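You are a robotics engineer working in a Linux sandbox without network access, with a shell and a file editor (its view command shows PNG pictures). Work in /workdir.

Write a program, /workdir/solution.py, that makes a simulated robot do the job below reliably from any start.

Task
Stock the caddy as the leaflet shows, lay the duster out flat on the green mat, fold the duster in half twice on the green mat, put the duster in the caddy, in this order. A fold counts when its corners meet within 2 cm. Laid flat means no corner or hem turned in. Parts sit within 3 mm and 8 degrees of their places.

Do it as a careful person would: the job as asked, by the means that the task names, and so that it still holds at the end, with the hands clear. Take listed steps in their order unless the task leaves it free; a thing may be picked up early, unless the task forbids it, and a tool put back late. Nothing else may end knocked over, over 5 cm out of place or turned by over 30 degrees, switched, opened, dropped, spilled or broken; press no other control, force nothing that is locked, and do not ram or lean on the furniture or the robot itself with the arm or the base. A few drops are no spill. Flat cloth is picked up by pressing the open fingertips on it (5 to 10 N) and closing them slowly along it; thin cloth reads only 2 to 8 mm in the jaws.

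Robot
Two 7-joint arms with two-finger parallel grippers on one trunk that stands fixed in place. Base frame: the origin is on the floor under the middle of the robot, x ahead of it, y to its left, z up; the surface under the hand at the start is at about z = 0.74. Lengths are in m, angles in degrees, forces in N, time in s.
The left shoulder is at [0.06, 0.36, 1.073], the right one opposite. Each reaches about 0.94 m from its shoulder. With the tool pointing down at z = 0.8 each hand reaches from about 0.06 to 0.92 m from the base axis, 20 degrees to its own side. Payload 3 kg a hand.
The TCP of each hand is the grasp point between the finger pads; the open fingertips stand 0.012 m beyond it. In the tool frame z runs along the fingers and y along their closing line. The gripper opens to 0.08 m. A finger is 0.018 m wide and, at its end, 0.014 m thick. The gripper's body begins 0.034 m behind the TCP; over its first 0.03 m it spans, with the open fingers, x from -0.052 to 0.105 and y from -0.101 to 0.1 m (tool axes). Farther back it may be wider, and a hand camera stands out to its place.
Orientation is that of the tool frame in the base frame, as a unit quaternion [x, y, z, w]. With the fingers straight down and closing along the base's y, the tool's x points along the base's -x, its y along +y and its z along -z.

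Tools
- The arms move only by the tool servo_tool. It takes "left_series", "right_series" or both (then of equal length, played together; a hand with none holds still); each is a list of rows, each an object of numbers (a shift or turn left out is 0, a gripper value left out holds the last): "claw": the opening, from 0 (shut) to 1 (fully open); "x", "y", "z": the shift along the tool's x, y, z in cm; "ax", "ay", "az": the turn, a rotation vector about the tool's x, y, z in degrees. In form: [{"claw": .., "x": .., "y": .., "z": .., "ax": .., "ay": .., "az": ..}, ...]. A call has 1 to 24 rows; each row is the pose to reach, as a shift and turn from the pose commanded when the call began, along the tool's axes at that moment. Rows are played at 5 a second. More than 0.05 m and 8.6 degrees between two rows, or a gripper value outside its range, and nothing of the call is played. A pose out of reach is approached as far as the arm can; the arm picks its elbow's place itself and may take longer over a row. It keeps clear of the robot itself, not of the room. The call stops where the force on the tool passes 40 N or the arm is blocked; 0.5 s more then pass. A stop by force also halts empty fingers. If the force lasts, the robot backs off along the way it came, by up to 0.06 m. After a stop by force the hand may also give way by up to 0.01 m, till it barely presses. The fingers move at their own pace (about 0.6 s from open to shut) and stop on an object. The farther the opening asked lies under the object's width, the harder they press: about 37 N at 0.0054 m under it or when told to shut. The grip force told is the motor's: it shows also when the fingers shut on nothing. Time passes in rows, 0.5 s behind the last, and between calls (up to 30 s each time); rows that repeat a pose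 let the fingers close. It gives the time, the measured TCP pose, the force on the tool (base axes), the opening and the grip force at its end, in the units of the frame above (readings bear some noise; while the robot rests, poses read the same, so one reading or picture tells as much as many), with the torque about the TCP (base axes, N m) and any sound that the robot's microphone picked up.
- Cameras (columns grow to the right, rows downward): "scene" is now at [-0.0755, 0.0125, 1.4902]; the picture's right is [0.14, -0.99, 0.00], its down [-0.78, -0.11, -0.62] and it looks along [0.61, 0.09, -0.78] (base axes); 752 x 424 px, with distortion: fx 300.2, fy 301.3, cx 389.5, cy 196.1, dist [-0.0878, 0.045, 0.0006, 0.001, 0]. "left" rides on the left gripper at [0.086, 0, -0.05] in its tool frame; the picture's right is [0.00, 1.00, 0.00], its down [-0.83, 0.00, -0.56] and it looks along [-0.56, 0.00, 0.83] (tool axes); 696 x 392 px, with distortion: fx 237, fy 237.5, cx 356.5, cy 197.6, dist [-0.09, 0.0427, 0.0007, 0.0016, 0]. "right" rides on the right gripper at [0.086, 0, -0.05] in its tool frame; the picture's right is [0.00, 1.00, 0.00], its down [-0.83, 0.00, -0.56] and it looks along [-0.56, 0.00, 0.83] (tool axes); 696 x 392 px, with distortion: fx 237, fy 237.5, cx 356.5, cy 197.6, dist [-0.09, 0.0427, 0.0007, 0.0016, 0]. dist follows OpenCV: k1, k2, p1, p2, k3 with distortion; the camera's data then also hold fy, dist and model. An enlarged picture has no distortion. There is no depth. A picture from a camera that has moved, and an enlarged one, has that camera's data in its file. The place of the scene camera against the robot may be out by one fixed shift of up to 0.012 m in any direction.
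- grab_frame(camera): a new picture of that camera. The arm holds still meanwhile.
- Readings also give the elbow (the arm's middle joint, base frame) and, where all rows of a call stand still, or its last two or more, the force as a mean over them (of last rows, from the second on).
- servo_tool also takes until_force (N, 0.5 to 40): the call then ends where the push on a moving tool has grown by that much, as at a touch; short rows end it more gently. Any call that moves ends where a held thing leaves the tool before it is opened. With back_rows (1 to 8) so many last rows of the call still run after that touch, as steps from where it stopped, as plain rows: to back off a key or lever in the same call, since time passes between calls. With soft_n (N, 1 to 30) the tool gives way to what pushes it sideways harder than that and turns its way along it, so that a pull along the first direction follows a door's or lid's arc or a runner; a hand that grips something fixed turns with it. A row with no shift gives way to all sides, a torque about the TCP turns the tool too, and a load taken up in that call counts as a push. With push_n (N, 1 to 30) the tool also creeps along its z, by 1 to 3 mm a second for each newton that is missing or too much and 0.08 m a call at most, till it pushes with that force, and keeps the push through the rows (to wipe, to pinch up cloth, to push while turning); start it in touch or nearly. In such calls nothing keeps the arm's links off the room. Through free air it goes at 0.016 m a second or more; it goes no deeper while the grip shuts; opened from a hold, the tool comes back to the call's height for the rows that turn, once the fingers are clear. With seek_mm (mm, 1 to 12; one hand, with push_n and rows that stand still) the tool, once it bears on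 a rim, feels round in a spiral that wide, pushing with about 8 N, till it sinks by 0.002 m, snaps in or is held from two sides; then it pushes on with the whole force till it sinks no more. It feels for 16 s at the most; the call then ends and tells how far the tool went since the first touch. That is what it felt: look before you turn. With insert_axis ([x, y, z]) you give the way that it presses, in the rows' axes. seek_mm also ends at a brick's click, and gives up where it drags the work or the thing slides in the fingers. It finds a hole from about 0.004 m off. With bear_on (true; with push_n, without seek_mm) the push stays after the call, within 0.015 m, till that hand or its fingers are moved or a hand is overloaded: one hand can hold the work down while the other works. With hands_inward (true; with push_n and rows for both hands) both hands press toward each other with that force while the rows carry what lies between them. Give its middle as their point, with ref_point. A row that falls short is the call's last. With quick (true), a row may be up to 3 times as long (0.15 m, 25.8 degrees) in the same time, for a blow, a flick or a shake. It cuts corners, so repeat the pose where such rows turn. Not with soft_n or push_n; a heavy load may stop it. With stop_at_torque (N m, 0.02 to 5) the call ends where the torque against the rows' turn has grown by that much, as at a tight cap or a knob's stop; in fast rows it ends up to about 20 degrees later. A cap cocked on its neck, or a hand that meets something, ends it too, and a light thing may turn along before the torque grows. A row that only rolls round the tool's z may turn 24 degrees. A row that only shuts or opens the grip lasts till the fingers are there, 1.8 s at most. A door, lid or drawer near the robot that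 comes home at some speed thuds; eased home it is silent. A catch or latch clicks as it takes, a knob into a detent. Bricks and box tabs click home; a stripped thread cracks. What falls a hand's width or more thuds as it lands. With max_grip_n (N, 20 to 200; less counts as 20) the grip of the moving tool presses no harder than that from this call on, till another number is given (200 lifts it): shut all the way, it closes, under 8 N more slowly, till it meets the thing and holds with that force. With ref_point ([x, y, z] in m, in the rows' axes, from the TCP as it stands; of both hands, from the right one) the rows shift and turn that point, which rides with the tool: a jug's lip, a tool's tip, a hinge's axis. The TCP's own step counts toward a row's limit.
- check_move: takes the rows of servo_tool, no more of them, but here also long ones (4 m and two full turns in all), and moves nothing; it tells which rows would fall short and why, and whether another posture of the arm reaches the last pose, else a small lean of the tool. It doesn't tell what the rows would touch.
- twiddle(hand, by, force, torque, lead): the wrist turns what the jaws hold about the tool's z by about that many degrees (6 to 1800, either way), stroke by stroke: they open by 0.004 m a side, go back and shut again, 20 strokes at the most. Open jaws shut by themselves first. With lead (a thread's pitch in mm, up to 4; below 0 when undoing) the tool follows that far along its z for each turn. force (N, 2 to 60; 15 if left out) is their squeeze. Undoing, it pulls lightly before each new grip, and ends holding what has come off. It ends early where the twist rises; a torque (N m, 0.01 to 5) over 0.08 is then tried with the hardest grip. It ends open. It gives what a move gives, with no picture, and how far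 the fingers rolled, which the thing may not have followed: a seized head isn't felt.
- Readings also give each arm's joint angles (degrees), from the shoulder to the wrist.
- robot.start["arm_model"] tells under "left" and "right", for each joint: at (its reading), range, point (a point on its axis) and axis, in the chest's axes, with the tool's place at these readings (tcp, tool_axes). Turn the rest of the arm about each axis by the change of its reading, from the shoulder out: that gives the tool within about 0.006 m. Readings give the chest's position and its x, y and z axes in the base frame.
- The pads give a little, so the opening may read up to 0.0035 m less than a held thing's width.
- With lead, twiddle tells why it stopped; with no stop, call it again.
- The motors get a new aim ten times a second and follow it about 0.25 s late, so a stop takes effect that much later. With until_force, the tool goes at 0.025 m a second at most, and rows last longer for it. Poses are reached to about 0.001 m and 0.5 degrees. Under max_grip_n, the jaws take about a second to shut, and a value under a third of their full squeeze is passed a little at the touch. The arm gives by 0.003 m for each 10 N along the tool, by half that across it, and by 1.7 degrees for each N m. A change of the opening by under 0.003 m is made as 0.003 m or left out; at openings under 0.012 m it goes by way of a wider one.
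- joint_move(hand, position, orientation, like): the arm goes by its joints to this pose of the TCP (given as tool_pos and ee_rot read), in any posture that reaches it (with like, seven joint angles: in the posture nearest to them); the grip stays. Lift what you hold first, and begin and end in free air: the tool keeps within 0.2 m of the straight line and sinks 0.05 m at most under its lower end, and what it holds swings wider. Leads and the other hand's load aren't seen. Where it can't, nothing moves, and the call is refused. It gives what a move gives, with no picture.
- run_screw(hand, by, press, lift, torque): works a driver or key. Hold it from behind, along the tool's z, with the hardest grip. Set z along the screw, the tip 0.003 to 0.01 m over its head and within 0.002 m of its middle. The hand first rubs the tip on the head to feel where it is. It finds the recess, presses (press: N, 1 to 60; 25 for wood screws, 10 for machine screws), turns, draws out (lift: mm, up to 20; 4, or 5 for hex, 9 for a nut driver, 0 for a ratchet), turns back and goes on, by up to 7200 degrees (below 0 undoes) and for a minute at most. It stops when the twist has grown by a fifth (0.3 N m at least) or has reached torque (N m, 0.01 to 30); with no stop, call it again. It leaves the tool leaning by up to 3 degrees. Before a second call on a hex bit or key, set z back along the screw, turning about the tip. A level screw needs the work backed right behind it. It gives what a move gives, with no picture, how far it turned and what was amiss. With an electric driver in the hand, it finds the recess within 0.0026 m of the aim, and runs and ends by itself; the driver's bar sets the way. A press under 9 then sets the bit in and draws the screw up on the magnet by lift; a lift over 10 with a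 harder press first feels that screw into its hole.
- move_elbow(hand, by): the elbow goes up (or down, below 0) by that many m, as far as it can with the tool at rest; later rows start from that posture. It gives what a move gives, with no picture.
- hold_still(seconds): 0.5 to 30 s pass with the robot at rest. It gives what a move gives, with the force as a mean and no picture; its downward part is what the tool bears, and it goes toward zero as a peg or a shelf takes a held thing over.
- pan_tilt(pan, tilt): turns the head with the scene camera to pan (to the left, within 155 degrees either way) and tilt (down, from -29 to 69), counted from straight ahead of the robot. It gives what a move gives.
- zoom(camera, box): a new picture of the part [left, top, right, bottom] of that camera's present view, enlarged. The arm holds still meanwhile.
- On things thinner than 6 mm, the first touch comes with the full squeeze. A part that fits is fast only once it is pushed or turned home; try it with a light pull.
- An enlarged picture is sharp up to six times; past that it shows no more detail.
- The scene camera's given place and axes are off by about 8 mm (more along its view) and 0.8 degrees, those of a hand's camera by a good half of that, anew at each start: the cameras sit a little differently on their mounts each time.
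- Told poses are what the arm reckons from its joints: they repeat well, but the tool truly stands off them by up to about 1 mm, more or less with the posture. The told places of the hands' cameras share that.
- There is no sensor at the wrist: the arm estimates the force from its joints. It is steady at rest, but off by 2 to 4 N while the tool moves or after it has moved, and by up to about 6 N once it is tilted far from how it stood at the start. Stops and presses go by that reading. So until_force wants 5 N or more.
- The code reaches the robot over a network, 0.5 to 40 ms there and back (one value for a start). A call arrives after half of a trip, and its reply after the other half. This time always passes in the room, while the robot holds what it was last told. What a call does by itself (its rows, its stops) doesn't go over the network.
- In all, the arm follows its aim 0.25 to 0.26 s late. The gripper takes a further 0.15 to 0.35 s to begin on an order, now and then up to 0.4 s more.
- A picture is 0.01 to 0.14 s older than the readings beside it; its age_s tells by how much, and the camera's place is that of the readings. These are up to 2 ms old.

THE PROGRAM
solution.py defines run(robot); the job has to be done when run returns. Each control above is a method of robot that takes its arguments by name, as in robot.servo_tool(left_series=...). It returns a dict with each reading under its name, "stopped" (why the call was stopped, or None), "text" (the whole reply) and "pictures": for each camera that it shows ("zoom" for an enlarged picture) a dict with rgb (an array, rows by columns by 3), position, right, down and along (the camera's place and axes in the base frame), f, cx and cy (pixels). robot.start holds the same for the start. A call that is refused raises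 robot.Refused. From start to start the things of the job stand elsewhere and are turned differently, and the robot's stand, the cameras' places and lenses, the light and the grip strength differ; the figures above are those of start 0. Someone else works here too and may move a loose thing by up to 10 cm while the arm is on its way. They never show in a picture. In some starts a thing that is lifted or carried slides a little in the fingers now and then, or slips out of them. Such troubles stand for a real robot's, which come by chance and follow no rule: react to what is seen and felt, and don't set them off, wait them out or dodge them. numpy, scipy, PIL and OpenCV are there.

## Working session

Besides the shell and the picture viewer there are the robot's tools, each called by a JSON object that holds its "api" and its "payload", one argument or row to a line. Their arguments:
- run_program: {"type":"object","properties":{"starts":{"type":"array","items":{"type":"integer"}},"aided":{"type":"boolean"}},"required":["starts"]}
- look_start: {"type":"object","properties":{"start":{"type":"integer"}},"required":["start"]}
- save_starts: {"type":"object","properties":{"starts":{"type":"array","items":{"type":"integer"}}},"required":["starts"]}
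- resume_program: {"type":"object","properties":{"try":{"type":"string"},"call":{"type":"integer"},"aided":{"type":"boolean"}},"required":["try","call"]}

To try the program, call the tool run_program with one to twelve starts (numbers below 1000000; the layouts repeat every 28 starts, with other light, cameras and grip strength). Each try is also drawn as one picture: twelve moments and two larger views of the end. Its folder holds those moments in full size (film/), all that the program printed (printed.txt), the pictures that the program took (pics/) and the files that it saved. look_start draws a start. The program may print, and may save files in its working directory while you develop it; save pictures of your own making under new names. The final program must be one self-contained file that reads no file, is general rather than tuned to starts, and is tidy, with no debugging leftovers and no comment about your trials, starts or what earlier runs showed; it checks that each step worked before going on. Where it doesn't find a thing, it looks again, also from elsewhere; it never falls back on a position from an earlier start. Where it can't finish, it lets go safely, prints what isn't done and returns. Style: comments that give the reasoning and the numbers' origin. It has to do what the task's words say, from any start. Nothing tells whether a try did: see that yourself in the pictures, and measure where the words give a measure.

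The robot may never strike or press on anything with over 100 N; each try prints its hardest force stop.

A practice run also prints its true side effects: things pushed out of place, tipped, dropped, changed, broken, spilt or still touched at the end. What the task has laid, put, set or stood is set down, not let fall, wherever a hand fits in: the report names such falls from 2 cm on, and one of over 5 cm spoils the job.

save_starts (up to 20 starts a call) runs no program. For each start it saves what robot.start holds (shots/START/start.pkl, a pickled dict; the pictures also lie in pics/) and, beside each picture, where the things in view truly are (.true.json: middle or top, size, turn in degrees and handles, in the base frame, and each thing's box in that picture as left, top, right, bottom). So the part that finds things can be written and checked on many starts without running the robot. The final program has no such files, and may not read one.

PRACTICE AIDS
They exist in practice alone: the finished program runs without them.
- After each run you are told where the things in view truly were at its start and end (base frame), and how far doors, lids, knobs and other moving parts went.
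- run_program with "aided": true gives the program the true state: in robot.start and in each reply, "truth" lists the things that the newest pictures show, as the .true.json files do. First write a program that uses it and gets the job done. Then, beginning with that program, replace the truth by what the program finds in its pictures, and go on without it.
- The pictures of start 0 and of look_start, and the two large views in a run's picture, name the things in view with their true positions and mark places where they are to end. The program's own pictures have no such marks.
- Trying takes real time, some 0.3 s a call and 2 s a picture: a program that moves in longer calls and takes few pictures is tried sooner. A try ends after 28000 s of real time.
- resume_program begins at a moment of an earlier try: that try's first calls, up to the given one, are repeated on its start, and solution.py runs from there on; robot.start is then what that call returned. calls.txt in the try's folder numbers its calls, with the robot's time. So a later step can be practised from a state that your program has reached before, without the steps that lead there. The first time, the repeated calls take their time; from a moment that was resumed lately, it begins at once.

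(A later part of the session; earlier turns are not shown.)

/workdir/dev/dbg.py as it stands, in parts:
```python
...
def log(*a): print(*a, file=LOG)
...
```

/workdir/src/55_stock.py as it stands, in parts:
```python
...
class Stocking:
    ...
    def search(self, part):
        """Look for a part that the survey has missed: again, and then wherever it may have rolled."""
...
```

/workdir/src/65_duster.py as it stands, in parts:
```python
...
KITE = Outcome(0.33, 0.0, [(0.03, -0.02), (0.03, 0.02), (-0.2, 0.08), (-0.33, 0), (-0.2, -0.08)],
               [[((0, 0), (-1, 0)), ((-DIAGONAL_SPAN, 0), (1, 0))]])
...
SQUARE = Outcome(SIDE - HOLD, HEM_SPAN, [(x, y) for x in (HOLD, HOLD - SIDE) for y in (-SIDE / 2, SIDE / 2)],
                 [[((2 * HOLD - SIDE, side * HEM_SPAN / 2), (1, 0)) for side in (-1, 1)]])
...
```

{"api": "run_program", "payload": {
  "starts": [0,1,2,4,5,7,9,11,14,15,20,23],
  "aided": true
}}

```text
start 0: the program ran to its end; ended at 832 s after 315 calls; force stops 2, the hardest at 40 N; side effects: none; picture: runs/047_start0/film.png
truly, at the start (base frame, m): graphite tube middle [0.495, 0.454, 0.767], turned -4.0 degrees; brass slide middle [0.368, 0.49, 0.77], turned 4.0 degrees; fret oil bottle middle [0.646, 0.491, 0.777], turned -171.0 degrees; string wax stick middle [0.29, 0.421, 0.774], turned -73.0 degrees; guitar polish bottle middle [0.616, 0.416, 0.785], turned 46.0 degrees; soundhole humidifier middle [0.541, 0.492, 0.777], turned 73.0 degrees; duster middle [0.69, -0.06, 0.756], its own corners [[0.599, -0.012, 0.75], [0.599, -0.071, 0.744], [0.789, -0.057, 0.741], [0.726, 0.032, 0.745]], 31% lying open; green mat top [0.437, 0.017, 0.742], turned 90.0 degrees; caddy top [0.422, 0.323, 0.746], turned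 90.0 degrees; burnt valve middle [0.585, -0.322, 0.829], turned -90.0 degrees; thumb nut middle [0.585, -0.36, 0.886], turned -90.0 degrees; retainer bar middle [0.585, -0.36, 0.874], turned -90.0 degrees; pickup cover middle [0.417, 0.668, 0.751], turned -90.0 degrees; amplifier chassis middle [0.62, -0.36, 0.815], turned -90.0 degrees; burnt valve middle [0.585, -0.398, 0.829], turned -90.0 degrees; black coil middle [0.389, 0.968, 0.746], turned -90.0 degrees
truly, at the end (base frame, m): graphite tube middle [0.495, 0.454, 0.767], turned -4.0 degrees; brass slide middle [0.368, 0.49, 0.77], turned 4.0 degrees; fret oil bottle middle [0.646, 0.491, 0.777], turned -171.0 degrees; string wax stick middle [0.29, 0.421, 0.774], turned -73.0 degrees; guitar polish bottle middle [0.616, 0.416, 0.785], turned 46.0 degrees; soundhole humidifier middle [0.541, 0.492, 0.777], turned 73.0 degrees; duster middle [0.479, 0.041, 0.747], its own corners [[0.439, -0.04, 0.743], [0.372, 0.168, 0.743], [0.409, -0.059, 0.754], [0.64, -0.01, 0.751]], 52% lying open; green mat top [0.437, 0.017, 0.742], turned 90.0 degrees; caddy top [0.422, 0.323, 0.746], turned 90.0 degrees; small pickup ring middle [0.487, -0.85, 0.757], turned 0.0 degrees; parts board middle [0.567, -0.85, 0.749], turned -90.0 degrees; scrap tray middle [0.487, -0.635, 0.756], turned -90.0 degrees; burnt valve middle [0.585, -0.322, 0.829], turned -90.0 degrees; thumb nut middle [0.585, -0.36, 0.886], turned -90.0 degrees
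the duster won't lie flat

start 1: the program ran to its end; ended at 888 s after 341 calls; force stops 4, the hardest at 40 N; side effects: none; picture: runs/047_start1/film.png
truly, at the start (base frame, m): graphite tube middle [0.34, 0.468, 0.767], turned 81.0 degrees; brass slide middle [0.287, 0.4, 0.77], turned -102.0 degrees; fret oil bottle middle [0.529, 0.477, 0.777], turned -50.0 degrees; string wax stick middle [0.43, 0.481, 0.774], turned 30.0 degrees; guitar polish bottle middle [0.617, 0.39, 0.785], turned 44.0 degrees; soundhole humidifier middle [0.582, 0.494, 0.777], turned -107.0 degrees; duster middle [0.75, -0.026, 0.756], its own corners [[0.706, 0.028, 0.741], [0.672, -0.032, 0.746], [0.851, -0.085, 0.741], [0.789, 0.06, 0.743]], 31% lying open; green mat top [0.437, 0.017, 0.742], turned 90.0 degrees; caddy top [0.422, 0.323, 0.746], turned 90.0 degrees; caddy middle [0.447, 0.323, 0.755], turned -90.0 degrees; pickup cover middle [0.417, 0.668, 0.751], turned -90.0 degrees; pole piece middle [0.547, 0.644, 0.76], turned -90.0 degrees; pole piece middle [0.547, 0.677, 0.76], turned -90.0 degrees; pole piece middle [0.597, 0.644, 0.76], turned -90.0 degrees; burnt valve middle [0.585, -0.322, 0.829], turned -90.0 degrees; pole piece middle [0.547, 0.71, 0.76], turned -90.0 degrees
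truly, at the end (base frame, m): graphite tube middle [0.34, 0.468, 0.767], turned 81.0 degrees; brass slide middle [0.287, 0.4, 0.77], turned -102.0 degrees; fret oil bottle middle [0.529, 0.477, 0.777], turned -50.0 degrees; string wax stick middle [0.43, 0.481, 0.774], turned 30.0 degrees; guitar polish bottle middle [0.617, 0.39, 0.785], turned 44.0 degrees; soundhole humidifier middle [0.582, 0.494, 0.777], turned -107.0 degrees; duster middle [0.438, 0.006, 0.744], its own corners [[0.576, -0.087, 0.756], [0.356, -0.133, 0.761], [0.287, 0.1, 0.743], [0.517, 0.155, 0.756]], 96% lying open; green mat top [0.437, 0.017, 0.742], turned 90.0 degrees; caddy top [0.422, 0.323, 0.746], turned 90.0 degrees; small pickup ring middle [0.487, -0.85, 0.757], turned 0.0 degrees; parts board middle [0.567, -0.85, 0.749], turned -90.0 degrees; scrap tray middle [0.487, -0.635, 0.756], turned -90.0 degrees; thumb nut middle [0.585, -0.36, 0.886], turned -90.0 degrees; burnt valve middle [0.585, -0.322, 0.829], turned -90.0 degrees; retainer bar middle [0.585, -0.36, 0.874], turned -90.0 degrees
the duster won't lie flat

start 2: the program ran to its end; ended at 876 s after 309 calls; force stops 0; side effects: none; picture: runs/047_start2/film.png
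truly, at the start (base frame, m): graphite tube middle [0.292, 0.54, 0.767], turned -44.0 degrees; brass slide middle [0.341, 0.575, 0.77], turned 46.0 degrees; fret oil bottle middle [0.555, 0.57, 0.777], turned -100.0 degrees; string wax stick middle [0.615, 0.42, 0.774], turned 86.0 degrees; guitar polish bottle middle [0.491, 0.599, 0.785], turned -91.0 degrees; soundhole humidifier middle [0.656, 0.535, 0.777], turned -101.0 degrees; duster middle [0.748, 0.074, 0.76], its own corners [[0.673, 0.127, 0.741], [0.677, 0.07, 0.744], [0.845, 0.007, 0.741], [0.813, 0.14, 0.743]], 29% lying open; green mat top [0.437, 0.117, 0.742], turned 90.0 degrees; caddy top [0.422, 0.423, 0.746], turned 90.0 degrees; caddy middle [0.447, 0.423, 0.755], turned -90.0 degrees; pickup cover middle [0.417, 0.768, 0.751], turned -90.0 degrees; pole piece middle [0.547, 0.744, 0.76], turned -90.0 degrees; pole piece middle [0.597, 0.744, 0.76], turned -90.0 degrees; pole piece middle [0.547, 0.777, 0.76], turned -90.0 degrees; burnt valve middle [0.585, -0.222, 0.829], turned -90.0 degrees; thumb nut middle [0.585, -0.26, 0.886], turned -90.0 degrees
truly, at the end (base frame, m): graphite tube middle [0.292, 0.54, 0.767], turned -44.0 degrees; brass slide middle [0.341, 0.575, 0.77], turned 46.0 degrees; fret oil bottle middle [0.555, 0.57, 0.777], turned -100.0 degrees; string wax stick middle [0.615, 0.42, 0.774], turned 86.0 degrees; guitar polish bottle middle [0.491, 0.599, 0.785], turned -91.0 degrees; soundhole humidifier middle [0.656, 0.535, 0.777], turned -101.0 degrees; duster middle [0.447, 0.134, 0.744], its own corners [[0.314, 0.018, 0.755], [0.557, -0.001, 0.743], [0.584, 0.25, 0.743], [0.34, 0.266, 0.756]], 94% lying open; green mat top [0.437, 0.117, 0.742], turned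 90.0 degrees; caddy top [0.422, 0.423, 0.746], turned 90.0 degrees; pickup cover middle [0.417, 0.768, 0.751], turned -90.0 degrees; pole piece middle [0.547, 0.843, 0.76], turned -90.0 degrees; black coil middle [0.389, 1.068, 0.746], turned -90.0 degrees; pole piece middle [0.547, 0.81, 0.76], turned -90.0 degrees; cream coil middle [0.445, 1.068, 0.746], turned -90.0 degrees; bar magnet middle [0.524, 1.036, 0.758], turned -90.0 degrees; maple spacer middle [0.579, 0.918, 0.758], turned -90.0 degrees
the duster won't lie flat

start 4: the program ran to its end; ended at 831 s after 317 calls; force stops 0; side effects: none; picture: runs/047_start4/film.png
truly, at the start (base frame, m): graphite tube middle [0.631, 0.032, 0.767], turned -47.0 degrees; brass slide middle [0.606, -0.001, 0.77], turned -146.0 degrees; fret oil bottle middle [0.832, -0.066, 0.777], turned 44.0 degrees; string wax stick middle [0.717, 0.066, 0.774], turned -88.0 degrees; guitar polish bottle middle [0.793, 0.003, 0.785], turned 98.0 degrees; soundhole humidifier middle [0.817, -0.27, 0.777], turned 14.0 degrees; duster middle [0.606, -0.615, 0.755], its own corners [[0.597, -0.523, 0.741], [0.53, -0.555, 0.751], [0.644, -0.711, 0.741], [0.686, -0.566, 0.743]], 35% lying open; green mat top [0.462, -0.368, 0.742], turned 45.0 degrees; caddy top [0.668, -0.141, 0.746], turned 45.0 degrees; caddy middle [0.686, -0.158, 0.755], turned -135.0 degrees; pickup cover middle [0.909, 0.107, 0.751], turned -135.0 degrees; burnt valve middle [0.327, -0.712, 0.829], turned -135.0 degrees; thumb nut middle [0.301, -0.739, 0.886], turned -135.0 degrees; retainer bar middle [0.3, -0.739, 0.874], turned -135.0 degrees; pole piece middle [0.984, -0.002, 0.76], turned -135.0 degrees; pole piece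 middle [1.007, 0.021, 0.76], turned -135.0 degrees
truly, at the end (base frame, m): graphite tube middle [0.631, 0.032, 0.767], turned -47.0 degrees; brass slide middle [0.606, -0.001, 0.77], turned -146.0 degrees; duster middle [0.397, -0.351, 0.747], its own corners [[0.381, -0.28, 0.748], [0.35, -0.289, 0.743], [0.417, -0.507, 0.755], [0.515, -0.323, 0.762]], 63% lying open; green mat top [0.462, -0.368, 0.742], turned 45.0 degrees; caddy top [0.668, -0.141, 0.746], turned 45.0 degrees; leaflet middle [0.37, -0.993, 0.882], turned -135.0 degrees; thumb nut middle [0.301, -0.739, 0.886], turned -135.0 degrees; retainer bar middle [0.3, -0.739, 0.874], turned -135.0 degrees; burnt valve middle [0.274, -0.766, 0.829], turned -135.0 degrees; burnt valve middle [0.327, -0.712, 0.829], turned -135.0 degrees; amplifier chassis middle [0.325, -0.764, 0.815], turned -135.0 degrees; valve holder middle [0.143, -0.97, 0.752], turned -135.0 degrees
the duster won't lie flat

start 5: the program ran to its end; ended at 882 s after 335 calls; force stops 4, the hardest at 40 N; side effects: none; picture: runs/047_start5/film.png
truly, at the start (base frame, m): graphite tube middle [0.637, 0.48, 0.767], turned -71.0 degrees; brass slide middle [0.49, 0.474, 0.77], turned -140.0 degrees; fret oil bottle middle [0.626, 0.355, 0.777], turned 111.0 degrees; string wax stick middle [0.275, 0.37, 0.774], turned 50.0 degrees; guitar polish bottle middle [0.411, 0.468, 0.785], turned -171.0 degrees; soundhole humidifier middle [0.637, 0.427, 0.777], turned -179.0 degrees; duster middle [0.684, -0.017, 0.754], its own corners [[0.626, 0.032, 0.741], [0.588, -0.039, 0.751], [0.789, -0.014, 0.741], [0.694, 0.076, 0.743]], 34% lying open; green mat top [0.437, 0.017, 0.742], turned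 90.0 degrees; caddy top [0.422, 0.323, 0.746], turned 90.0 degrees; pickup cover middle [0.417, 0.668, 0.751], turned -90.0 degrees; black coil middle [0.389, 0.968, 0.746], turned -90.0 degrees; pole piece middle [0.547, 0.743, 0.76], turned -90.0 degrees; pole piece middle [0.547, 0.71, 0.76], turned -90.0 degrees; pole piece middle [0.547, 0.677, 0.76], turned -90.0 degrees; leaflet middle [0.793, 0.302, 0.873], turned -90.0 degrees; pole piece middle [0.547, 0.644, 0.76], turned -90.0 degrees
truly, at the end (base frame, m): graphite tube middle [0.637, 0.48, 0.767], turned -71.0 degrees; brass slide middle [0.49, 0.474, 0.77], turned -140.0 degrees; fret oil bottle middle [0.626, 0.355, 0.777], turned 111.0 degrees; string wax stick middle [0.275, 0.37, 0.774], turned 50.0 degrees; guitar polish bottle middle [0.411, 0.468, 0.785], turned -171.0 degrees; soundhole humidifier middle [0.637, 0.427, 0.777], turned -179.0 degrees; duster middle [0.432, 0.016, 0.744], its own corners [[0.284, 0.115, 0.75], [0.334, -0.12, 0.743], [0.577, -0.079, 0.75], [0.533, 0.156, 0.752]], 93% lying open; green mat top [0.437, 0.017, 0.742], turned 90.0 degrees; caddy top [0.422, 0.323, 0.746], turned 90.0 degrees; bar magnet middle [0.524, 0.936, 0.758], turned -90.0 degrees; maple spacer middle [0.579, 0.818, 0.758], turned -90.0 degrees; base plate middle [0.589, 0.936, 0.762], turned -90.0 degrees; pole piece middle [0.547, 0.743, 0.76], turned -90.0 degrees; pickup parts board middle [0.567, 0.818, 0.747], turned -90.0 degrees; pickup cover middle [0.417, 0.668, 0.751], turned -90.0 degrees; pole piece middle [0.547, 0.71, 0.76], turned -90.0 degrees
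the duster won't lie flat

start 7: the program ran to its end; ended at 612 s after 241 calls; force stops 1, the hardest at 40 N; side effects: none; picture: runs/047_start7/film.png
truly, at the start (base frame, m): graphite tube middle [0.416, 0.451, 0.767], turned 87.0 degrees; brass slide middle [0.343, 0.46, 0.77], turned 114.0 degrees; fret oil bottle middle [0.488, 0.495, 0.777], turned -86.0 degrees; string wax stick middle [0.54, 0.474, 0.774], turned 119.0 degrees; guitar polish bottle middle [0.399, 0.494, 0.785], turned -89.0 degrees; soundhole humidifier middle [0.616, 0.476, 0.777], turned -87.0 degrees; duster middle [0.778, -0.019, 0.756], its own corners [[0.716, 0.052, 0.743], [0.693, -0.016, 0.745], [0.875, -0.045, 0.741], [0.8, 0.076, 0.742]], 33% lying open; green mat top [0.487, 0.017, 0.742], turned 90.0 degrees; caddy top [0.472, 0.323, 0.746], turned 90.0 degrees; pickup cover middle [0.467, 0.668, 0.751], turned -90.0 degrees; pole piece middle [0.597, 0.644, 0.76], turned -90.0 degrees; pole piece middle [0.597, 0.677, 0.76], turned -90.0 degrees; caddy middle [0.497, 0.323, 0.755], turned -90.0 degrees; pole piece middle [0.647, 0.644, 0.76], turned -90.0 degrees; pole piece middle [0.597, 0.71, 0.76], turned -90.0 degrees; pole piece middle [0.647, 0.677, 0.76], turned -90.0 degrees
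truly, at the end (base frame, m): graphite tube middle [0.416, 0.451, 0.767], turned 87.0 degrees; brass slide middle [0.343, 0.46, 0.77], turned 114.0 degrees; fret oil bottle middle [0.488, 0.495, 0.777], turned -86.0 degrees; string wax stick middle [0.54, 0.474, 0.774], turned 119.0 degrees; guitar polish bottle middle [0.399, 0.494, 0.785], turned -89.0 degrees; soundhole humidifier middle [0.616, 0.476, 0.777], turned -87.0 degrees; duster middle [0.469, 0.314, 0.75], its own corners [[0.536, 0.253, 0.75], [0.526, 0.265, 0.778], [0.513, 0.257, 0.749], [0.51, 0.249, 0.754]], 28% lying open; green mat top [0.487, 0.017, 0.742], turned 90.0 degrees; caddy top [0.472, 0.323, 0.746], turned 90.0 degrees; caddy middle [0.497, 0.323, 0.755], turned -90.0 degrees; small pickup ring middle [0.537, -0.85, 0.757], turned 0.0 degrees; parts board middle [0.617, -0.85, 0.749], turned -90.0 degrees; pole piece middle [0.597, 0.644, 0.76], turned -90.0 degrees; pickup cover middle [0.467, 0.668, 0.751], turned -90.0 degrees; pole piece middle [0.647, 0.644, 0.76], turned -90.0 degrees; pole piece middle [0.597, 0.677, 0.76], turned -90.0 degrees

start 9: the program ran to its end; ended at 469 s after 187 calls; force stops 0; side effects: none; picture: runs/047_start9/film.png
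truly, at the start (base frame, m): graphite tube middle [0.325, 0.472, 0.767], turned -47.0 degrees; brass slide middle [0.285, 0.327, 0.77], turned 140.0 degrees; fret oil bottle middle [0.392, 0.514, 0.777], turned -164.0 degrees; string wax stick middle [0.55, 0.465, 0.774], turned -121.0 degrees; guitar polish bottle middle [0.605, 0.498, 0.785], turned -97.0 degrees; soundhole humidifier middle [0.627, 0.339, 0.777], turned -127.0 degrees; duster middle [0.694, 0.008, 0.755], its own corners [[0.612, 0.078, 0.755], [0.611, 0.015, 0.746], [0.778, -0.025, 0.741], [0.695, 0.099, 0.749]], 33% lying open; green mat top [0.437, 0.017, 0.742], turned 90.0 degrees; caddy top [0.422, 0.323, 0.746], turned 90.0 degrees; caddy middle [0.447, 0.323, 0.755], turned -90.0 degrees; pole piece middle [0.547, 0.644, 0.76], turned -90.0 degrees; pole piece middle [0.597, 0.644, 0.76], turned -90.0 degrees; pickup cover middle [0.417, 0.668, 0.751], turned -90.0 degrees; pole piece middle [0.547, 0.677, 0.76], turned -90.0 degrees; pole piece middle [0.597, 0.677, 0.76], turned -90.0 degrees; pole piece middle [0.547, 0.71, 0.76], turned -90.0 degrees
truly, at the end (base frame, m): graphite tube middle [0.325, 0.472, 0.767], turned -47.0 degrees; brass slide middle [0.285, 0.327, 0.77], turned 140.0 degrees; fret oil bottle middle [0.392, 0.514, 0.777], turned -164.0 degrees; string wax stick middle [0.55, 0.465, 0.774], turned -121.0 degrees; guitar polish bottle middle [0.605, 0.498, 0.785], turned -97.0 degrees; soundhole humidifier middle [0.627, 0.339, 0.777], turned -127.0 degrees; duster middle [0.424, 0.326, 0.751], its own corners [[0.495, 0.272, 0.757], [0.473, 0.264, 0.75], [0.49, 0.283, 0.755], [0.467, 0.276, 0.749]], 25% lying open; green mat top [0.437, 0.017, 0.742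], turned 90.0 degrees; caddy top [0.422, 0.323, 0.746], turned 90.0 degrees; small pickup ring middle [0.487, -0.85, 0.757], turned 0.0 degrees; caddy middle [0.447, 0.323, 0.755], turned -90.0 degrees; parts board middle [0.567, -0.85, 0.749], turned -90.0 degrees; scrap tray middle [0.487, -0.635, 0.756], turned -90.0 degrees; leaflet middle [0.788, 0.31, 0.873], turned -90.0 degrees

start 11: the program ran to its end; ended at 581 s after 221 calls; force stops 0; side effects: none; picture: runs/047_start11/film.png
truly, at the start (base frame, m): graphite tube middle [0.457, 0.592, 0.767], turned 80.0 degrees; brass slide middle [0.348, 0.562, 0.77], turned -138.0 degrees; fret oil bottle middle [0.286, 0.496, 0.777], turned 31.0 degrees; string wax stick middle [0.522, 0.576, 0.774], turned 78.0 degrees; guitar polish bottle middle [0.612, 0.502, 0.785], turned 2.0 degrees; soundhole humidifier middle [0.592, 0.591, 0.777], turned 84.0 degrees; duster middle [0.734, 0.07, 0.756], its own corners [[0.685, 0.096, 0.741], [0.635, 0.05, 0.753], [0.829, 0.048, 0.743], [0.755, 0.165, 0.742]], 34% lying open; green mat top [0.437, 0.117, 0.742], turned 90.0 degrees; caddy top [0.422, 0.423, 0.746], turned 90.0 degrees; caddy middle [0.447, 0.423, 0.755], turned -90.0 degrees; burnt valve middle [0.585, -0.222, 0.829], turned -90.0 degrees; thumb nut middle [0.585, -0.26, 0.886], turned -90.0 degrees; retainer bar middle [0.585, -0.26, 0.874], turned -90.0 degrees; pickup cover middle [0.417, 0.768, 0.751], turned -90.0 degrees; pole piece middle [0.547, 0.744, 0.76], turned -90.0 degrees; burnt valve middle [0.585, -0.298, 0.829], turned -90.0 degrees
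truly, at the end (base frame, m): graphite tube middle [0.457, 0.592, 0.767], turned 80.0 degrees; brass slide middle [0.348, 0.562, 0.77], turned -138.0 degrees; fret oil bottle middle [0.286, 0.496, 0.777], turned 31.0 degrees; string wax stick middle [0.522, 0.576, 0.774], turned 78.0 degrees; guitar polish bottle middle [0.612, 0.502, 0.785], turned 2.0 degrees; soundhole humidifier middle [0.592, 0.591, 0.777], turned 84.0 degrees; duster middle [0.423, 0.42, 0.752], its own corners [[0.355, 0.368, 0.759], [0.371, 0.364, 0.75], [0.373, 0.352, 0.747], [0.367, 0.378, 0.751]], 25% lying open; green mat top [0.437, 0.117, 0.742], turned 90.0 degrees; caddy top [0.422, 0.423, 0.746], turned 90.0 degrees; caddy middle [0.447, 0.423, 0.755], turned -90.0 degrees; small pickup ring middle [0.487, -0.75, 0.757], turned 0.0 degrees; parts board middle [0.567, -0.75, 0.749], turned -90.0 degrees; leaflet middle [0.792, 0.404, 0.873], turned -90.0 degrees

start 14: the program ran to its end; ended at 488 s after 193 calls; force stops 0; side effects: none; picture: runs/047_start14/film.png
truly, at the start (base frame, m): graphite tube middle [0.66, 0.592, 0.767], turned -173.0 degrees; brass slide middle [0.458, 0.623, 0.77], turned -165.0 degrees; fret oil bottle middle [0.521, 0.616, 0.777], turned 9.0 degrees; string wax stick middle [0.66, 0.635, 0.774], turned -116.0 degrees; guitar polish bottle middle [0.664, 0.446, 0.785], turned -166.0 degrees; soundhole humidifier middle [0.707, 0.603, 0.777], turned 29.0 degrees; duster middle [0.775, 0.093, 0.754], its own corners [[0.725, 0.155, 0.741], [0.673, 0.104, 0.752], [0.881, 0.059, 0.741], [0.804, 0.184, 0.742]], 36% lying open; green mat top [0.487, 0.167, 0.742], turned 90.0 degrees; caddy top [0.472, 0.473, 0.746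], turned 90.0 degrees; thumb nut middle [0.635, -0.21, 0.886], turned -90.0 degrees; burnt valve middle [0.635, -0.172, 0.829], turned -90.0 degrees; retainer bar middle [0.635, -0.21, 0.874], turned -90.0 degrees; burnt valve middle [0.635, -0.248, 0.829], turned -90.0 degrees; pickup cover middle [0.467, 0.818, 0.751], turned -90.0 degrees; amplifier chassis middle [0.67, -0.21, 0.815], turned -90.0 degrees
truly, at the end (base frame, m): graphite tube middle [0.66, 0.592, 0.767], turned -173.0 degrees; brass slide middle [0.458, 0.623, 0.77], turned -165.0 degrees; fret oil bottle middle [0.521, 0.616, 0.777], turned 9.0 degrees; string wax stick middle [0.66, 0.635, 0.774], turned -116.0 degrees; guitar polish bottle middle [0.664, 0.446, 0.785], turned -166.0 degrees; soundhole humidifier middle [0.707, 0.603, 0.777], turned 29.0 degrees; duster middle [0.468, 0.474, 0.751], its own corners [[0.421, 0.412, 0.752], [0.405, 0.42, 0.747], [0.419, 0.403, 0.747], [0.414, 0.411, 0.748]], 25% lying open; green mat top [0.487, 0.167, 0.742], turned 90.0 degrees; caddy top [0.472, 0.473, 0.746], turned 90.0 degrees; caddy middle [0.497, 0.473, 0.755], turned -90.0 degrees; small pickup ring middle [0.537, -0.7, 0.757], turned 0.0 degrees; leaflet middle [0.841, 0.46, 0.873], turned -90.0 degrees; parts board middle [0.617, -0.7, 0.749], turned -90.0 degrees

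start 15: the program ran to its end; ended at 949 s after 345 calls; force stops 0; side effects: none; picture: runs/047_start15/film.png
truly, at the start (base frame, m): graphite tube middle [0.338, 0.555, 0.767], turned -62.0 degrees; brass slide middle [0.554, 0.639, 0.77], turned 101.0 degrees; fret oil bottle middle [0.416, 0.612, 0.777], turned -14.0 degrees; string wax stick middle [0.702, 0.552, 0.774], turned 74.0 degrees; guitar polish bottle middle [0.604, 0.636, 0.785], turned 71.0 degrees; soundhole humidifier middle [0.68, 0.453, 0.777], turned 178.0 degrees; duster middle [0.795, 0.123, 0.756], its own corners [[0.753, 0.192, 0.741], [0.712, 0.139, 0.75], [0.892, 0.085, 0.741], [0.846, 0.201, 0.744]], 30% lying open; green mat top [0.487, 0.167, 0.742], turned 90.0 degrees; caddy top [0.472, 0.473, 0.746], turned 90.0 degrees; caddy middle [0.497, 0.473, 0.755], turned -90.0 degrees; pickup cover middle [0.467, 0.818, 0.751], turned -90.0 degrees; pole piece middle [0.597, 0.794, 0.76], turned -90.0 degrees; thumb nut middle [0.635, -0.21, 0.886], turned -90.0 degrees; burnt valve middle [0.635, -0.172, 0.829], turned -90.0 degrees; retainer bar middle [0.635, -0.21, 0.874], turned -90.0 degrees; pole piece middle [0.597, 0.827, 0.76], turned -90.0 degrees
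truly, at the end (base frame, m): graphite tube middle [0.338, 0.555, 0.767], turned -62.0 degrees; brass slide middle [0.554, 0.639, 0.77], turned 101.0 degrees; fret oil bottle middle [0.416, 0.612, 0.777], turned -14.0 degrees; string wax stick middle [0.702, 0.552, 0.774], turned 74.0 degrees; guitar polish bottle middle [0.604, 0.636, 0.785], turned 71.0 degrees; soundhole humidifier middle [0.68, 0.453, 0.777], turned 178.0 degrees; duster middle [0.483, 0.183, 0.744], its own corners [[0.605, 0.291, 0.761], [0.605, 0.065, 0.753], [0.363, 0.054, 0.755], [0.372, 0.304, 0.755]], 95% lying open; green mat top [0.487, 0.167, 0.742], turned 90.0 degrees; caddy top [0.472, 0.473, 0.746], turned 90.0 degrees; pickup cover middle [0.467, 0.818, 0.751], turned -90.0 degrees; pole piece middle [0.597, 0.893, 0.76], turned -90.0 degrees; pole piece middle [0.597, 0.86, 0.76], turned -90.0 degrees; pole piece middle [0.597, 0.827, 0.76], turned -90.0 degrees; pole piece middle [0.597, 0.794, 0.76], turned -90.0 degrees; black coil middle [0.439, 1.118, 0.746], turned -90.0 degrees; maple spacer middle [0.629, 0.968, 0.758], turned -90.0 degrees
the duster won't lie flat

start 20: the program ran to its end; ended at 530 s after 212 calls; force stops 0; side effects: none; picture: runs/047_start20/film.png
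truly, at the start (base frame, m): graphite tube middle [0.635, 0.532, 0.767], turned 176.0 degrees; brass slide middle [0.371, 0.584, 0.77], turned 89.0 degrees; fret oil bottle middle [0.437, 0.58, 0.777], turned -27.0 degrees; string wax stick middle [0.308, 0.571, 0.774], turned 111.0 degrees; guitar polish bottle middle [0.531, 0.57, 0.785], turned 85.0 degrees; soundhole humidifier middle [0.644, 0.583, 0.777], turned 3.0 degrees; duster middle [0.72, 0.078, 0.755], its own corners [[0.651, 0.129, 0.744], [0.623, 0.054, 0.747], [0.816, 0.08, 0.742], [0.71, 0.166, 0.743]], 33% lying open; green mat top [0.437, 0.117, 0.742], turned 90.0 degrees; caddy top [0.422, 0.423, 0.746], turned 90.0 degrees; caddy middle [0.447, 0.423, 0.755], turned -90.0 degrees; pole piece middle [0.547, 0.744, 0.76], turned -90.0 degrees; pickup cover middle [0.417, 0.768, 0.751], turned -90.0 degrees; burnt valve middle [0.585, -0.222, 0.829], turned -90.0 degrees; pole piece middle [0.597, 0.744, 0.76], turned -90.0 degrees; pole piece middle [0.547, 0.777, 0.76], turned -90.0 degrees; thumb nut middle [0.585, -0.26, 0.886], turned -90.0 degrees
truly, at the end (base frame, m): graphite tube middle [0.635, 0.532, 0.767], turned 176.0 degrees; brass slide middle [0.371, 0.584, 0.77], turned 89.0 degrees; fret oil bottle middle [0.437, 0.58, 0.777], turned -27.0 degrees; string wax stick middle [0.308, 0.571, 0.774], turned 111.0 degrees; guitar polish bottle middle [0.531, 0.57, 0.785], turned 85.0 degrees; soundhole humidifier middle [0.644, 0.583, 0.777], turned 3.0 degrees; duster middle [0.418, 0.412, 0.75], its own corners [[0.361, 0.348, 0.757], [0.364, 0.348, 0.754], [0.363, 0.349, 0.752], [0.359, 0.363, 0.757]], 26% lying open; green mat top [0.437, 0.117, 0.742], turned 90.0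 degrees; caddy top [0.422, 0.423, 0.746], turned 90.0 degrees; caddy middle [0.447, 0.423, 0.755], turned -90.0 degrees; small pickup ring middle [0.487, -0.75, 0.757], turned 0.0 degrees; parts board middle [0.567, -0.75, 0.749], turned -90.0 degrees; leaflet middle [0.798, 0.389, 0.873], turned -90.0 degrees

start 23: the program ran to its end; ended at 845 s after 313 calls; force stops 12, the hardest at 57 N; side effects: none; picture: runs/047_start23/film.png
truly, at the start (base frame, m): graphite tube middle [0.289, 0.598, 0.767], turned -177.0 degrees; brass slide middle [0.329, 0.693, 0.77], turned 158.0 degrees; fret oil bottle middle [0.489, 0.727, 0.777], turned 28.0 degrees; string wax stick middle [0.622, 0.563, 0.774], turned -96.0 degrees; guitar polish bottle middle [0.629, 0.677, 0.785], turned -176.0 degrees; soundhole humidifier middle [0.606, 0.618, 0.777], turned -70.0 degrees; duster middle [0.696, 0.164, 0.755], its own corners [[0.643, 0.24, 0.741], [0.604, 0.177, 0.747], [0.795, 0.106, 0.741], [0.738, 0.237, 0.742]], 29% lying open; green mat top [0.437, 0.217, 0.742], turned 90.0 degrees; caddy top [0.422, 0.523, 0.746], turned 90.0 degrees; thumb nut middle [0.585, -0.16, 0.886], turned -90.0 degrees; retainer bar middle [0.585, -0.16, 0.874], turned -90.0 degrees; burnt valve middle [0.585, -0.122, 0.829], turned -90.0 degrees; burnt valve middle [0.585, -0.198, 0.829], turned -90.0 degrees; amplifier chassis middle [0.62, -0.16, 0.815], turned -90.0 degrees; pickup cover middle [0.417, 0.868, 0.751], turned -90.0 degrees
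truly, at the end (base frame, m): graphite tube middle [0.289, 0.598, 0.767], turned -177.0 degrees; brass slide middle [0.329, 0.693, 0.77], turned 158.0 degrees; fret oil bottle middle [0.489, 0.727, 0.777], turned 28.0 degrees; string wax stick middle [0.622, 0.563, 0.774], turned -96.0 degrees; guitar polish bottle middle [0.629, 0.677, 0.785], turned -176.0 degrees; soundhole humidifier middle [0.606, 0.618, 0.777], turned -70.0 degrees; duster middle [0.421, 0.519, 0.751], its own corners [[0.357, 0.473, 0.747], [0.361, 0.472, 0.752], [0.358, 0.457, 0.752], [0.377, 0.456, 0.764]], 27% lying open; green mat top [0.437, 0.217, 0.742], turned 90.0 degrees; caddy top [0.422, 0.523, 0.746], turned 90.0 degrees; caddy middle [0.447, 0.523, 0.755], turned -90.0 degrees; small pickup ring middle [0.487, -0.65, 0.757], turned 0.0 degrees; leaflet middle [0.784, 0.498, 0.873], turned -90.0 degrees; parts board middle [0.567, -0.65, 0.749], turned -90.0 degrees
```

```bash
cd /workdir && cat > dev/sum.py <<'E'
import sys,glob,re
# one line per op
for f in sorted(glob.glob('/workdir/runs/%s_start*/log.txt'%sys.argv[1]),key=lambda f:int(re.search(r'start(\d+)',f)[1])):
    out=[]; op=''
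    for l in open(f):
        if m:=re.search(r'plan \d span.* (KITE|TRI|SQUARE)',l): op=m[1][0]
        if 'plan fold' in l: op='F'
        if m:=re.search(r'take (True|False) (.*)',l): op+=('' if m[1]=='True' else '-miss')+('j' if any(e[3]>5 for e in eval(m[2])) else '')
        if 'smooth' in l: op='sm'
        if m:=re.search(r'LOOK area (\S+).*sides \[(.*?)\] short \[(.*?)\]',l):
            a=float(m[1]); out.append('%s %.2f'%(op,a)+(' L%d s%s'%(min(map(float,m[2].split())),','.join(x[:-1] for x in m[3].split())) if a>0.9 else '')); op=''
        if m:=re.search(r'truth open (\S+)',l): out[-1]+=' (%s)'%m[1][1:] if float(m[1])>0.85 else ''
        if re.match('FLAT|FOLD|IRON|STOW|UNF',l): out.append(l.split()[0])
    print(re.search(r'start(\d+)',f)[1],':',' | '.join(out))
E
python3 dev/sum.py 047
```

```text
0 :  0.33 | K-missj 0.33 | K-missj 0.33 | K 0.58 | T 0.52 | S 0.96 L234 s8,4,12,14 (.91) | S 0.97 L239 s5,7,3,7 (.93) | Sj 0.93 L229 s9,3,3,1 (.89) | S 0.99 L244 s0,1,1,11 (.94) | sm 1.00 L242 s1,1,2,16 (.95) | Sj 0.93 L228 s5,3,1,1 (.89) | Sj 0.99 L241 s3,2,2,19 (.95) | Sj 0.46 | T 0.54 | UNFINISHED
1 :  0.32 | K 0.44 | Tj 0.55 | S 1.01 L235 s1,16,4,7 (.96) | S 0.99 L242 s18,2,10,6 (.95) | Sj 1.01 L242 s5,21,1,5 (.95) | S 1.00 L242 s17,0,11,1 (.96) | Sj 1.02 L245 s3,20,3,5 (.97) | S 1.00 L243 s12,1,10,5 (.95) | Sj 1.02 L243 s5,20,0,4 (.96) | S 1.01 L243 s12,0,12,5 (.96) | S 1.02 L244 s5,17,0,4 (.97) | S 1.00 L243 s10,1,11,5 (.96) | UNFINISHED
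2 :  0.29 | K 0.47 | T 0.55 | S 0.98 L236 s7,0,3,6 (.93) | Sj 1.01 L249 s1,6,4,2 (.96) | S 0.98 L243 s4,1,1,1 (.94) | S 0.99 L241 s0,4,3,2 (.94) | S 0.99 L242 s2,3,2,1 (.94) | S 0.99 L242 s1,4,2,0 (.94) | Sj 0.99 L242 s1,2,1,0 (.95) | Sj 0.99 L241 s0,4,3,1 (.94) | S 0.99 L242 s1,1,2,1 (.95) | Sj 0.98 L238 s0,1,3,2 (.94) | UNFINISHED
4 :  0.35 | K 0.38 | T 0.53 | S 0.93 L227 s2,4,18,16 (.88) | Sj 0.89 | S 1.00 L245 s15,0,3,6 (.96) | sm 1.01 L246 s16,0,3,7 (.96) | S 0.39 | S 0.39 | S 0.31 | Kj 0.45 | Sj 0.65 | S-missj 0.64 | S-missj 0.67 | UNFINISHED
5 :  0.34 | K 0.37 | T 0.43 | S 0.76 | S 0.97 L233 s3,3,9,4 (.92) | S 0.97 L239 s7,3,3,6 (.92) | S 0.98 L242 s3,1,9,0 (.94) | Sj 1.00 L246 s4,3,1,6 (.95) | Sj 1.00 L244 s3,3,13,2 (.95) | sm 1.01 L242 s3,1,6,2 (.96) | Sj 0.97 L231 s5,10,4,12 (.91) | Sj 1.00 L243 s4,1,13,4 (.96) | S 0.92 L216 s8,0,9,10 (.87) | S 0.99 L240 s10,4,1,3 (.93) | UNFINISHED
7 :  0.34 | K 0.46 | S 0.34 | S 0.62 | K 0.55 | Tj 0.51 | S 1.02 L250 s2,2,11,4 (.96) | sm 1.02 L249 s2,1,6,3 (.96) | FLAT | F 0.51 | FOLD1 | F 0.27 | FOLD2 |  0.29 | IRON | j 0.29 | STOWED
9 :  0.34 | Kj 0.53 | T 0.53 | S 0.99 L241 s1,9,2,3 (.94) | S 1.01 L247 s5,1,2,1 (.96) | FLAT | F 0.50 | FOLD1 | F 0.27 | FOLD2 |  0.27 | IRON |  0.27 | STOWED
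11 :  0.35 | K 0.62 | T-missj 0.62 | T 0.57 | Sj 1.01 L250 s2,15,2,13 (.96) | sm 1.02 L251 s1,10,2,10 (.97) | S 1.01 L248 s2,2,7,2 (.96) | FLAT | F 0.48 | FOLD1 | F 0.26 | FOLD2 |  0.27 | IRON |  0.27 | STOWED
14 :  0.38 | K 0.55 | T-missj 0.56 | T 0.54 | S 0.99 L243 s1,0,7,9 (.94) | S 1.02 L249 s8,1,5,3 (.96) | FLAT | Fj 0.50 | FOLD1 | F 0.25 | FOLD2 |  0.27 | IRON | j 0.28 | STOWED
15 :  0.30 | K 0.42 | S 0.99 L243 s12,5,19,13 (.93) | Sj 1.01 L250 s1,8,18,8 (.94) | sm 1.01 L250 s1,8,19,7 (.94) | Sj 1.02 L248 s5,2,13,5 (.97) | sm 1.02 L248 s5,2,13,6 (.97) | S 1.02 L251 s2,7,11,14 (.96) | sm 1.03 L252 s3,7,11,12 (.97) | Sj 1.02 L243 s5,3,10,2 (.97) | sm 1.02 L243 s5,3,6,2 (.97) | S 0.98 L237 s8,3,7,1 (.93) | S 1.00 L248 s1,11,10,12 (.93) | sm 1.00 L248 s2,5,9,11 (.93) | S 0.96 L238 s1,5,6,6 (.91) | S 1.02 L252 s1,6,7,11 (.96) | sm 1.02 L253 s0,6,7,11 (.96) | S 0.98 L238 s1,3,8,2 (.94) | S 1.01 L253 s2,5,9,13 (.95) | UNFINISHED
20 :  0.34 | K 0.54 | T 0.54 | S 1.02 L244 s2,5,0,7 (.97) | Sj 1.04 L254 s1,3,8,0 (.98) | S 1.04 L255 s2,3,1,7 (.98) | FLAT | F 0.52 | FOLD1 | F 0.27 | FOLD2 |  0.27 | IRON | j 0.28 | STOWED
23 :  0.30 | K 0.53 | Tj 0.51 | S-missj 0.49 | S 0.95 L222 s7,2,7,4 (.91) | Sj 1.01 L248 s2,8,2,0 (.95) | S 1.02 L247 s5,0,8,3 (.96) | Sj 1.03 L252 s2,9,8,7 (.97) | S 1.05 L252 s2,0,6,2 (.98) | Sj 1.03 L253 s0,2,5,12 (.98) | sm 1.03 L252 s2,3,5,2 (.99) | FLAT | F 0.52 | FOLD1 | F 0.25 | FOLD2 |  0.25 | IRON |  0.28 | STOWED
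```

```bash
cd /workdir && python3 dev/zv.py 420 5:9 047_start0 047_start1 047_start2 047_start15; grep -h "truth open 0.9" runs/047_start{1,2,15}/log.txt | cut -c9-110 | head -30
```

```text
truth open 0.96 top 0.017 [[-75, -177, 2], [128, -93, 3], [89, 129, 17], [-149, 65, 3]] gaps [220, 347
truth open 0.95 top 0.017 [[140, -105, 17], [-71, -138, 13], [-151, 78, 3], [81, 136, 14]] gaps [213, 
truth open 0.95 top 0.021 [[-73, -171, 3], [148, -79, 3], [71, 138, 18], [-146, 71, 5]] gaps [239, 341
truth open 0.96 top 0.020 [[141, -105, 17], [-74, -144, 20], [-153, 79, 3], [80, 140, 15]] gaps [218, 
truth open 0.97 top 0.018 [[-81, -169, 3], [149, -89, 3], [77, 140, 13], [-147, 79, 3]] gaps [243, 347
truth open 0.95 top 0.019 [[138, -103, 16], [-79, -150, 19], [-150, 82, 3], [80, 139, 15]] gaps [222, 
truth open 0.96 top 0.017 [[-76, -173, 3], [153, -88, 3], [75, 138, 13], [-149, 71, 3]] gaps [244, 346
truth open 0.96 top 0.022 [[139, -104, 15], [-80, -147, 22], [-151, 84, 3], [80, 140, 16]] gaps [223, 
truth open 0.97 top 0.016 [[-80, -169, 3], [152, -88, 3], [76, 138, 13], [-150, 77, 3]] gaps [246, 344
truth open 0.96 top 0.021 [[138, -105, 16], [-82, -150, 21], [-150, 83, 3], [80, 137, 16]] gaps [224, 
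truth open 0.93 top 0.018 [[120, -128, 18], [-111, -85, 4], [-84, 155, 10], [162, 104, 3]] gaps [235, 
truth open 0.96 top 0.012 [[-96, -111, 10], [157, -104, 3], [161, 138, 4], [-88, 137, 11]] gaps [253, 
truth open 0.94 top 0.016 [[124, -121, 7], [-119, -86, 16], [-98, 157, 11], [151, 126, 7]] gaps [245, 
truth open 0.94 top 0.016 [[-126, -98, 11], [123, -109, 3], [147, 133, 3], [-96, 147, 16]] gaps [249, 
truth open 0.94 top 0.016 [[125, -123, 8], [-119, -90, 16], [-96, 156, 14], [149, 125, 3]] gaps [246, 
truth open 0.94 top 0.015 [[-123, -99, 15], [123, -115, 3], [152, 129, 3], [-98, 149, 14]] gaps [246, 
truth open 0.95 top 0.018 [[128, -118, 6], [-113, -93, 18], [-96, 157, 15], [149, 130, 3]] gaps [242, 
truth open 0.94 top 0.016 [[-125, -99, 10], [124, -116, 3], [151, 132, 3], [-98, 148, 16]] gaps [249, 
truth open 0.95 top 0.017 [[124, -123, 6], [-116, -96, 17], [-95, 157, 15], [151, 125, 3]] gaps [241, 
truth open 0.94 top 0.016 [[-123, -99, 15], [120, -118, 3], [148, 133, 3], [-96, 149, 16]] gaps [244, 
truth open 0.93 top 0.016 [[-97, 106, 3], [-113, -88, 2], [119, -126, 3], [106, 104, 3]] gaps [194, 31
truth open 0.94 top 0.029 [[115, 113, 29], [112, -97, 16], [-126, -109, 15], [-120, 139, 21]] gaps [21
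truth open 0.94 top 0.029 [[115, 113, 29], [112, -97, 16], [-126, -109, 15], [-120, 139, 21]] gaps [21
truth open 0.97 top 0.014 [[-121, 120, 3], [-133, -104, 3], [122, -124, 3], [114, 118, 3]] gaps [224, 
truth open 0.97 top 0.014 [[-121, 120, 3], [-133, -104, 3], [122, -124, 3], [115, 119, 3]] gaps [224, 
truth open 0.96 top 0.020 [[119, 122, 17], [115, -98, 20], [-127, -114, 13], [-115, 136, 14]] gaps [22
truth open 0.97 top 0.020 [[120, 122, 16], [115, -98, 20], [-127, -114, 13], [-117, 137, 16]] gaps [22
truth open 0.97 top 0.016 [[-109, 119, 3], [-135, -104, 3], [115, -145, 3], [136, 111, 2]] gaps [224, 
truth open 0.97 top 0.016 [[-109, 119, 3], [-135, -104, 3], [115, -145, 3], [144, 111, 3]] gaps [224, 
truth open 0.93 top 0.018 [[-129, 135, 3], [-116, -83, 3], [103, -122, 3], [121, 135, 3]] gaps [218, 3
```

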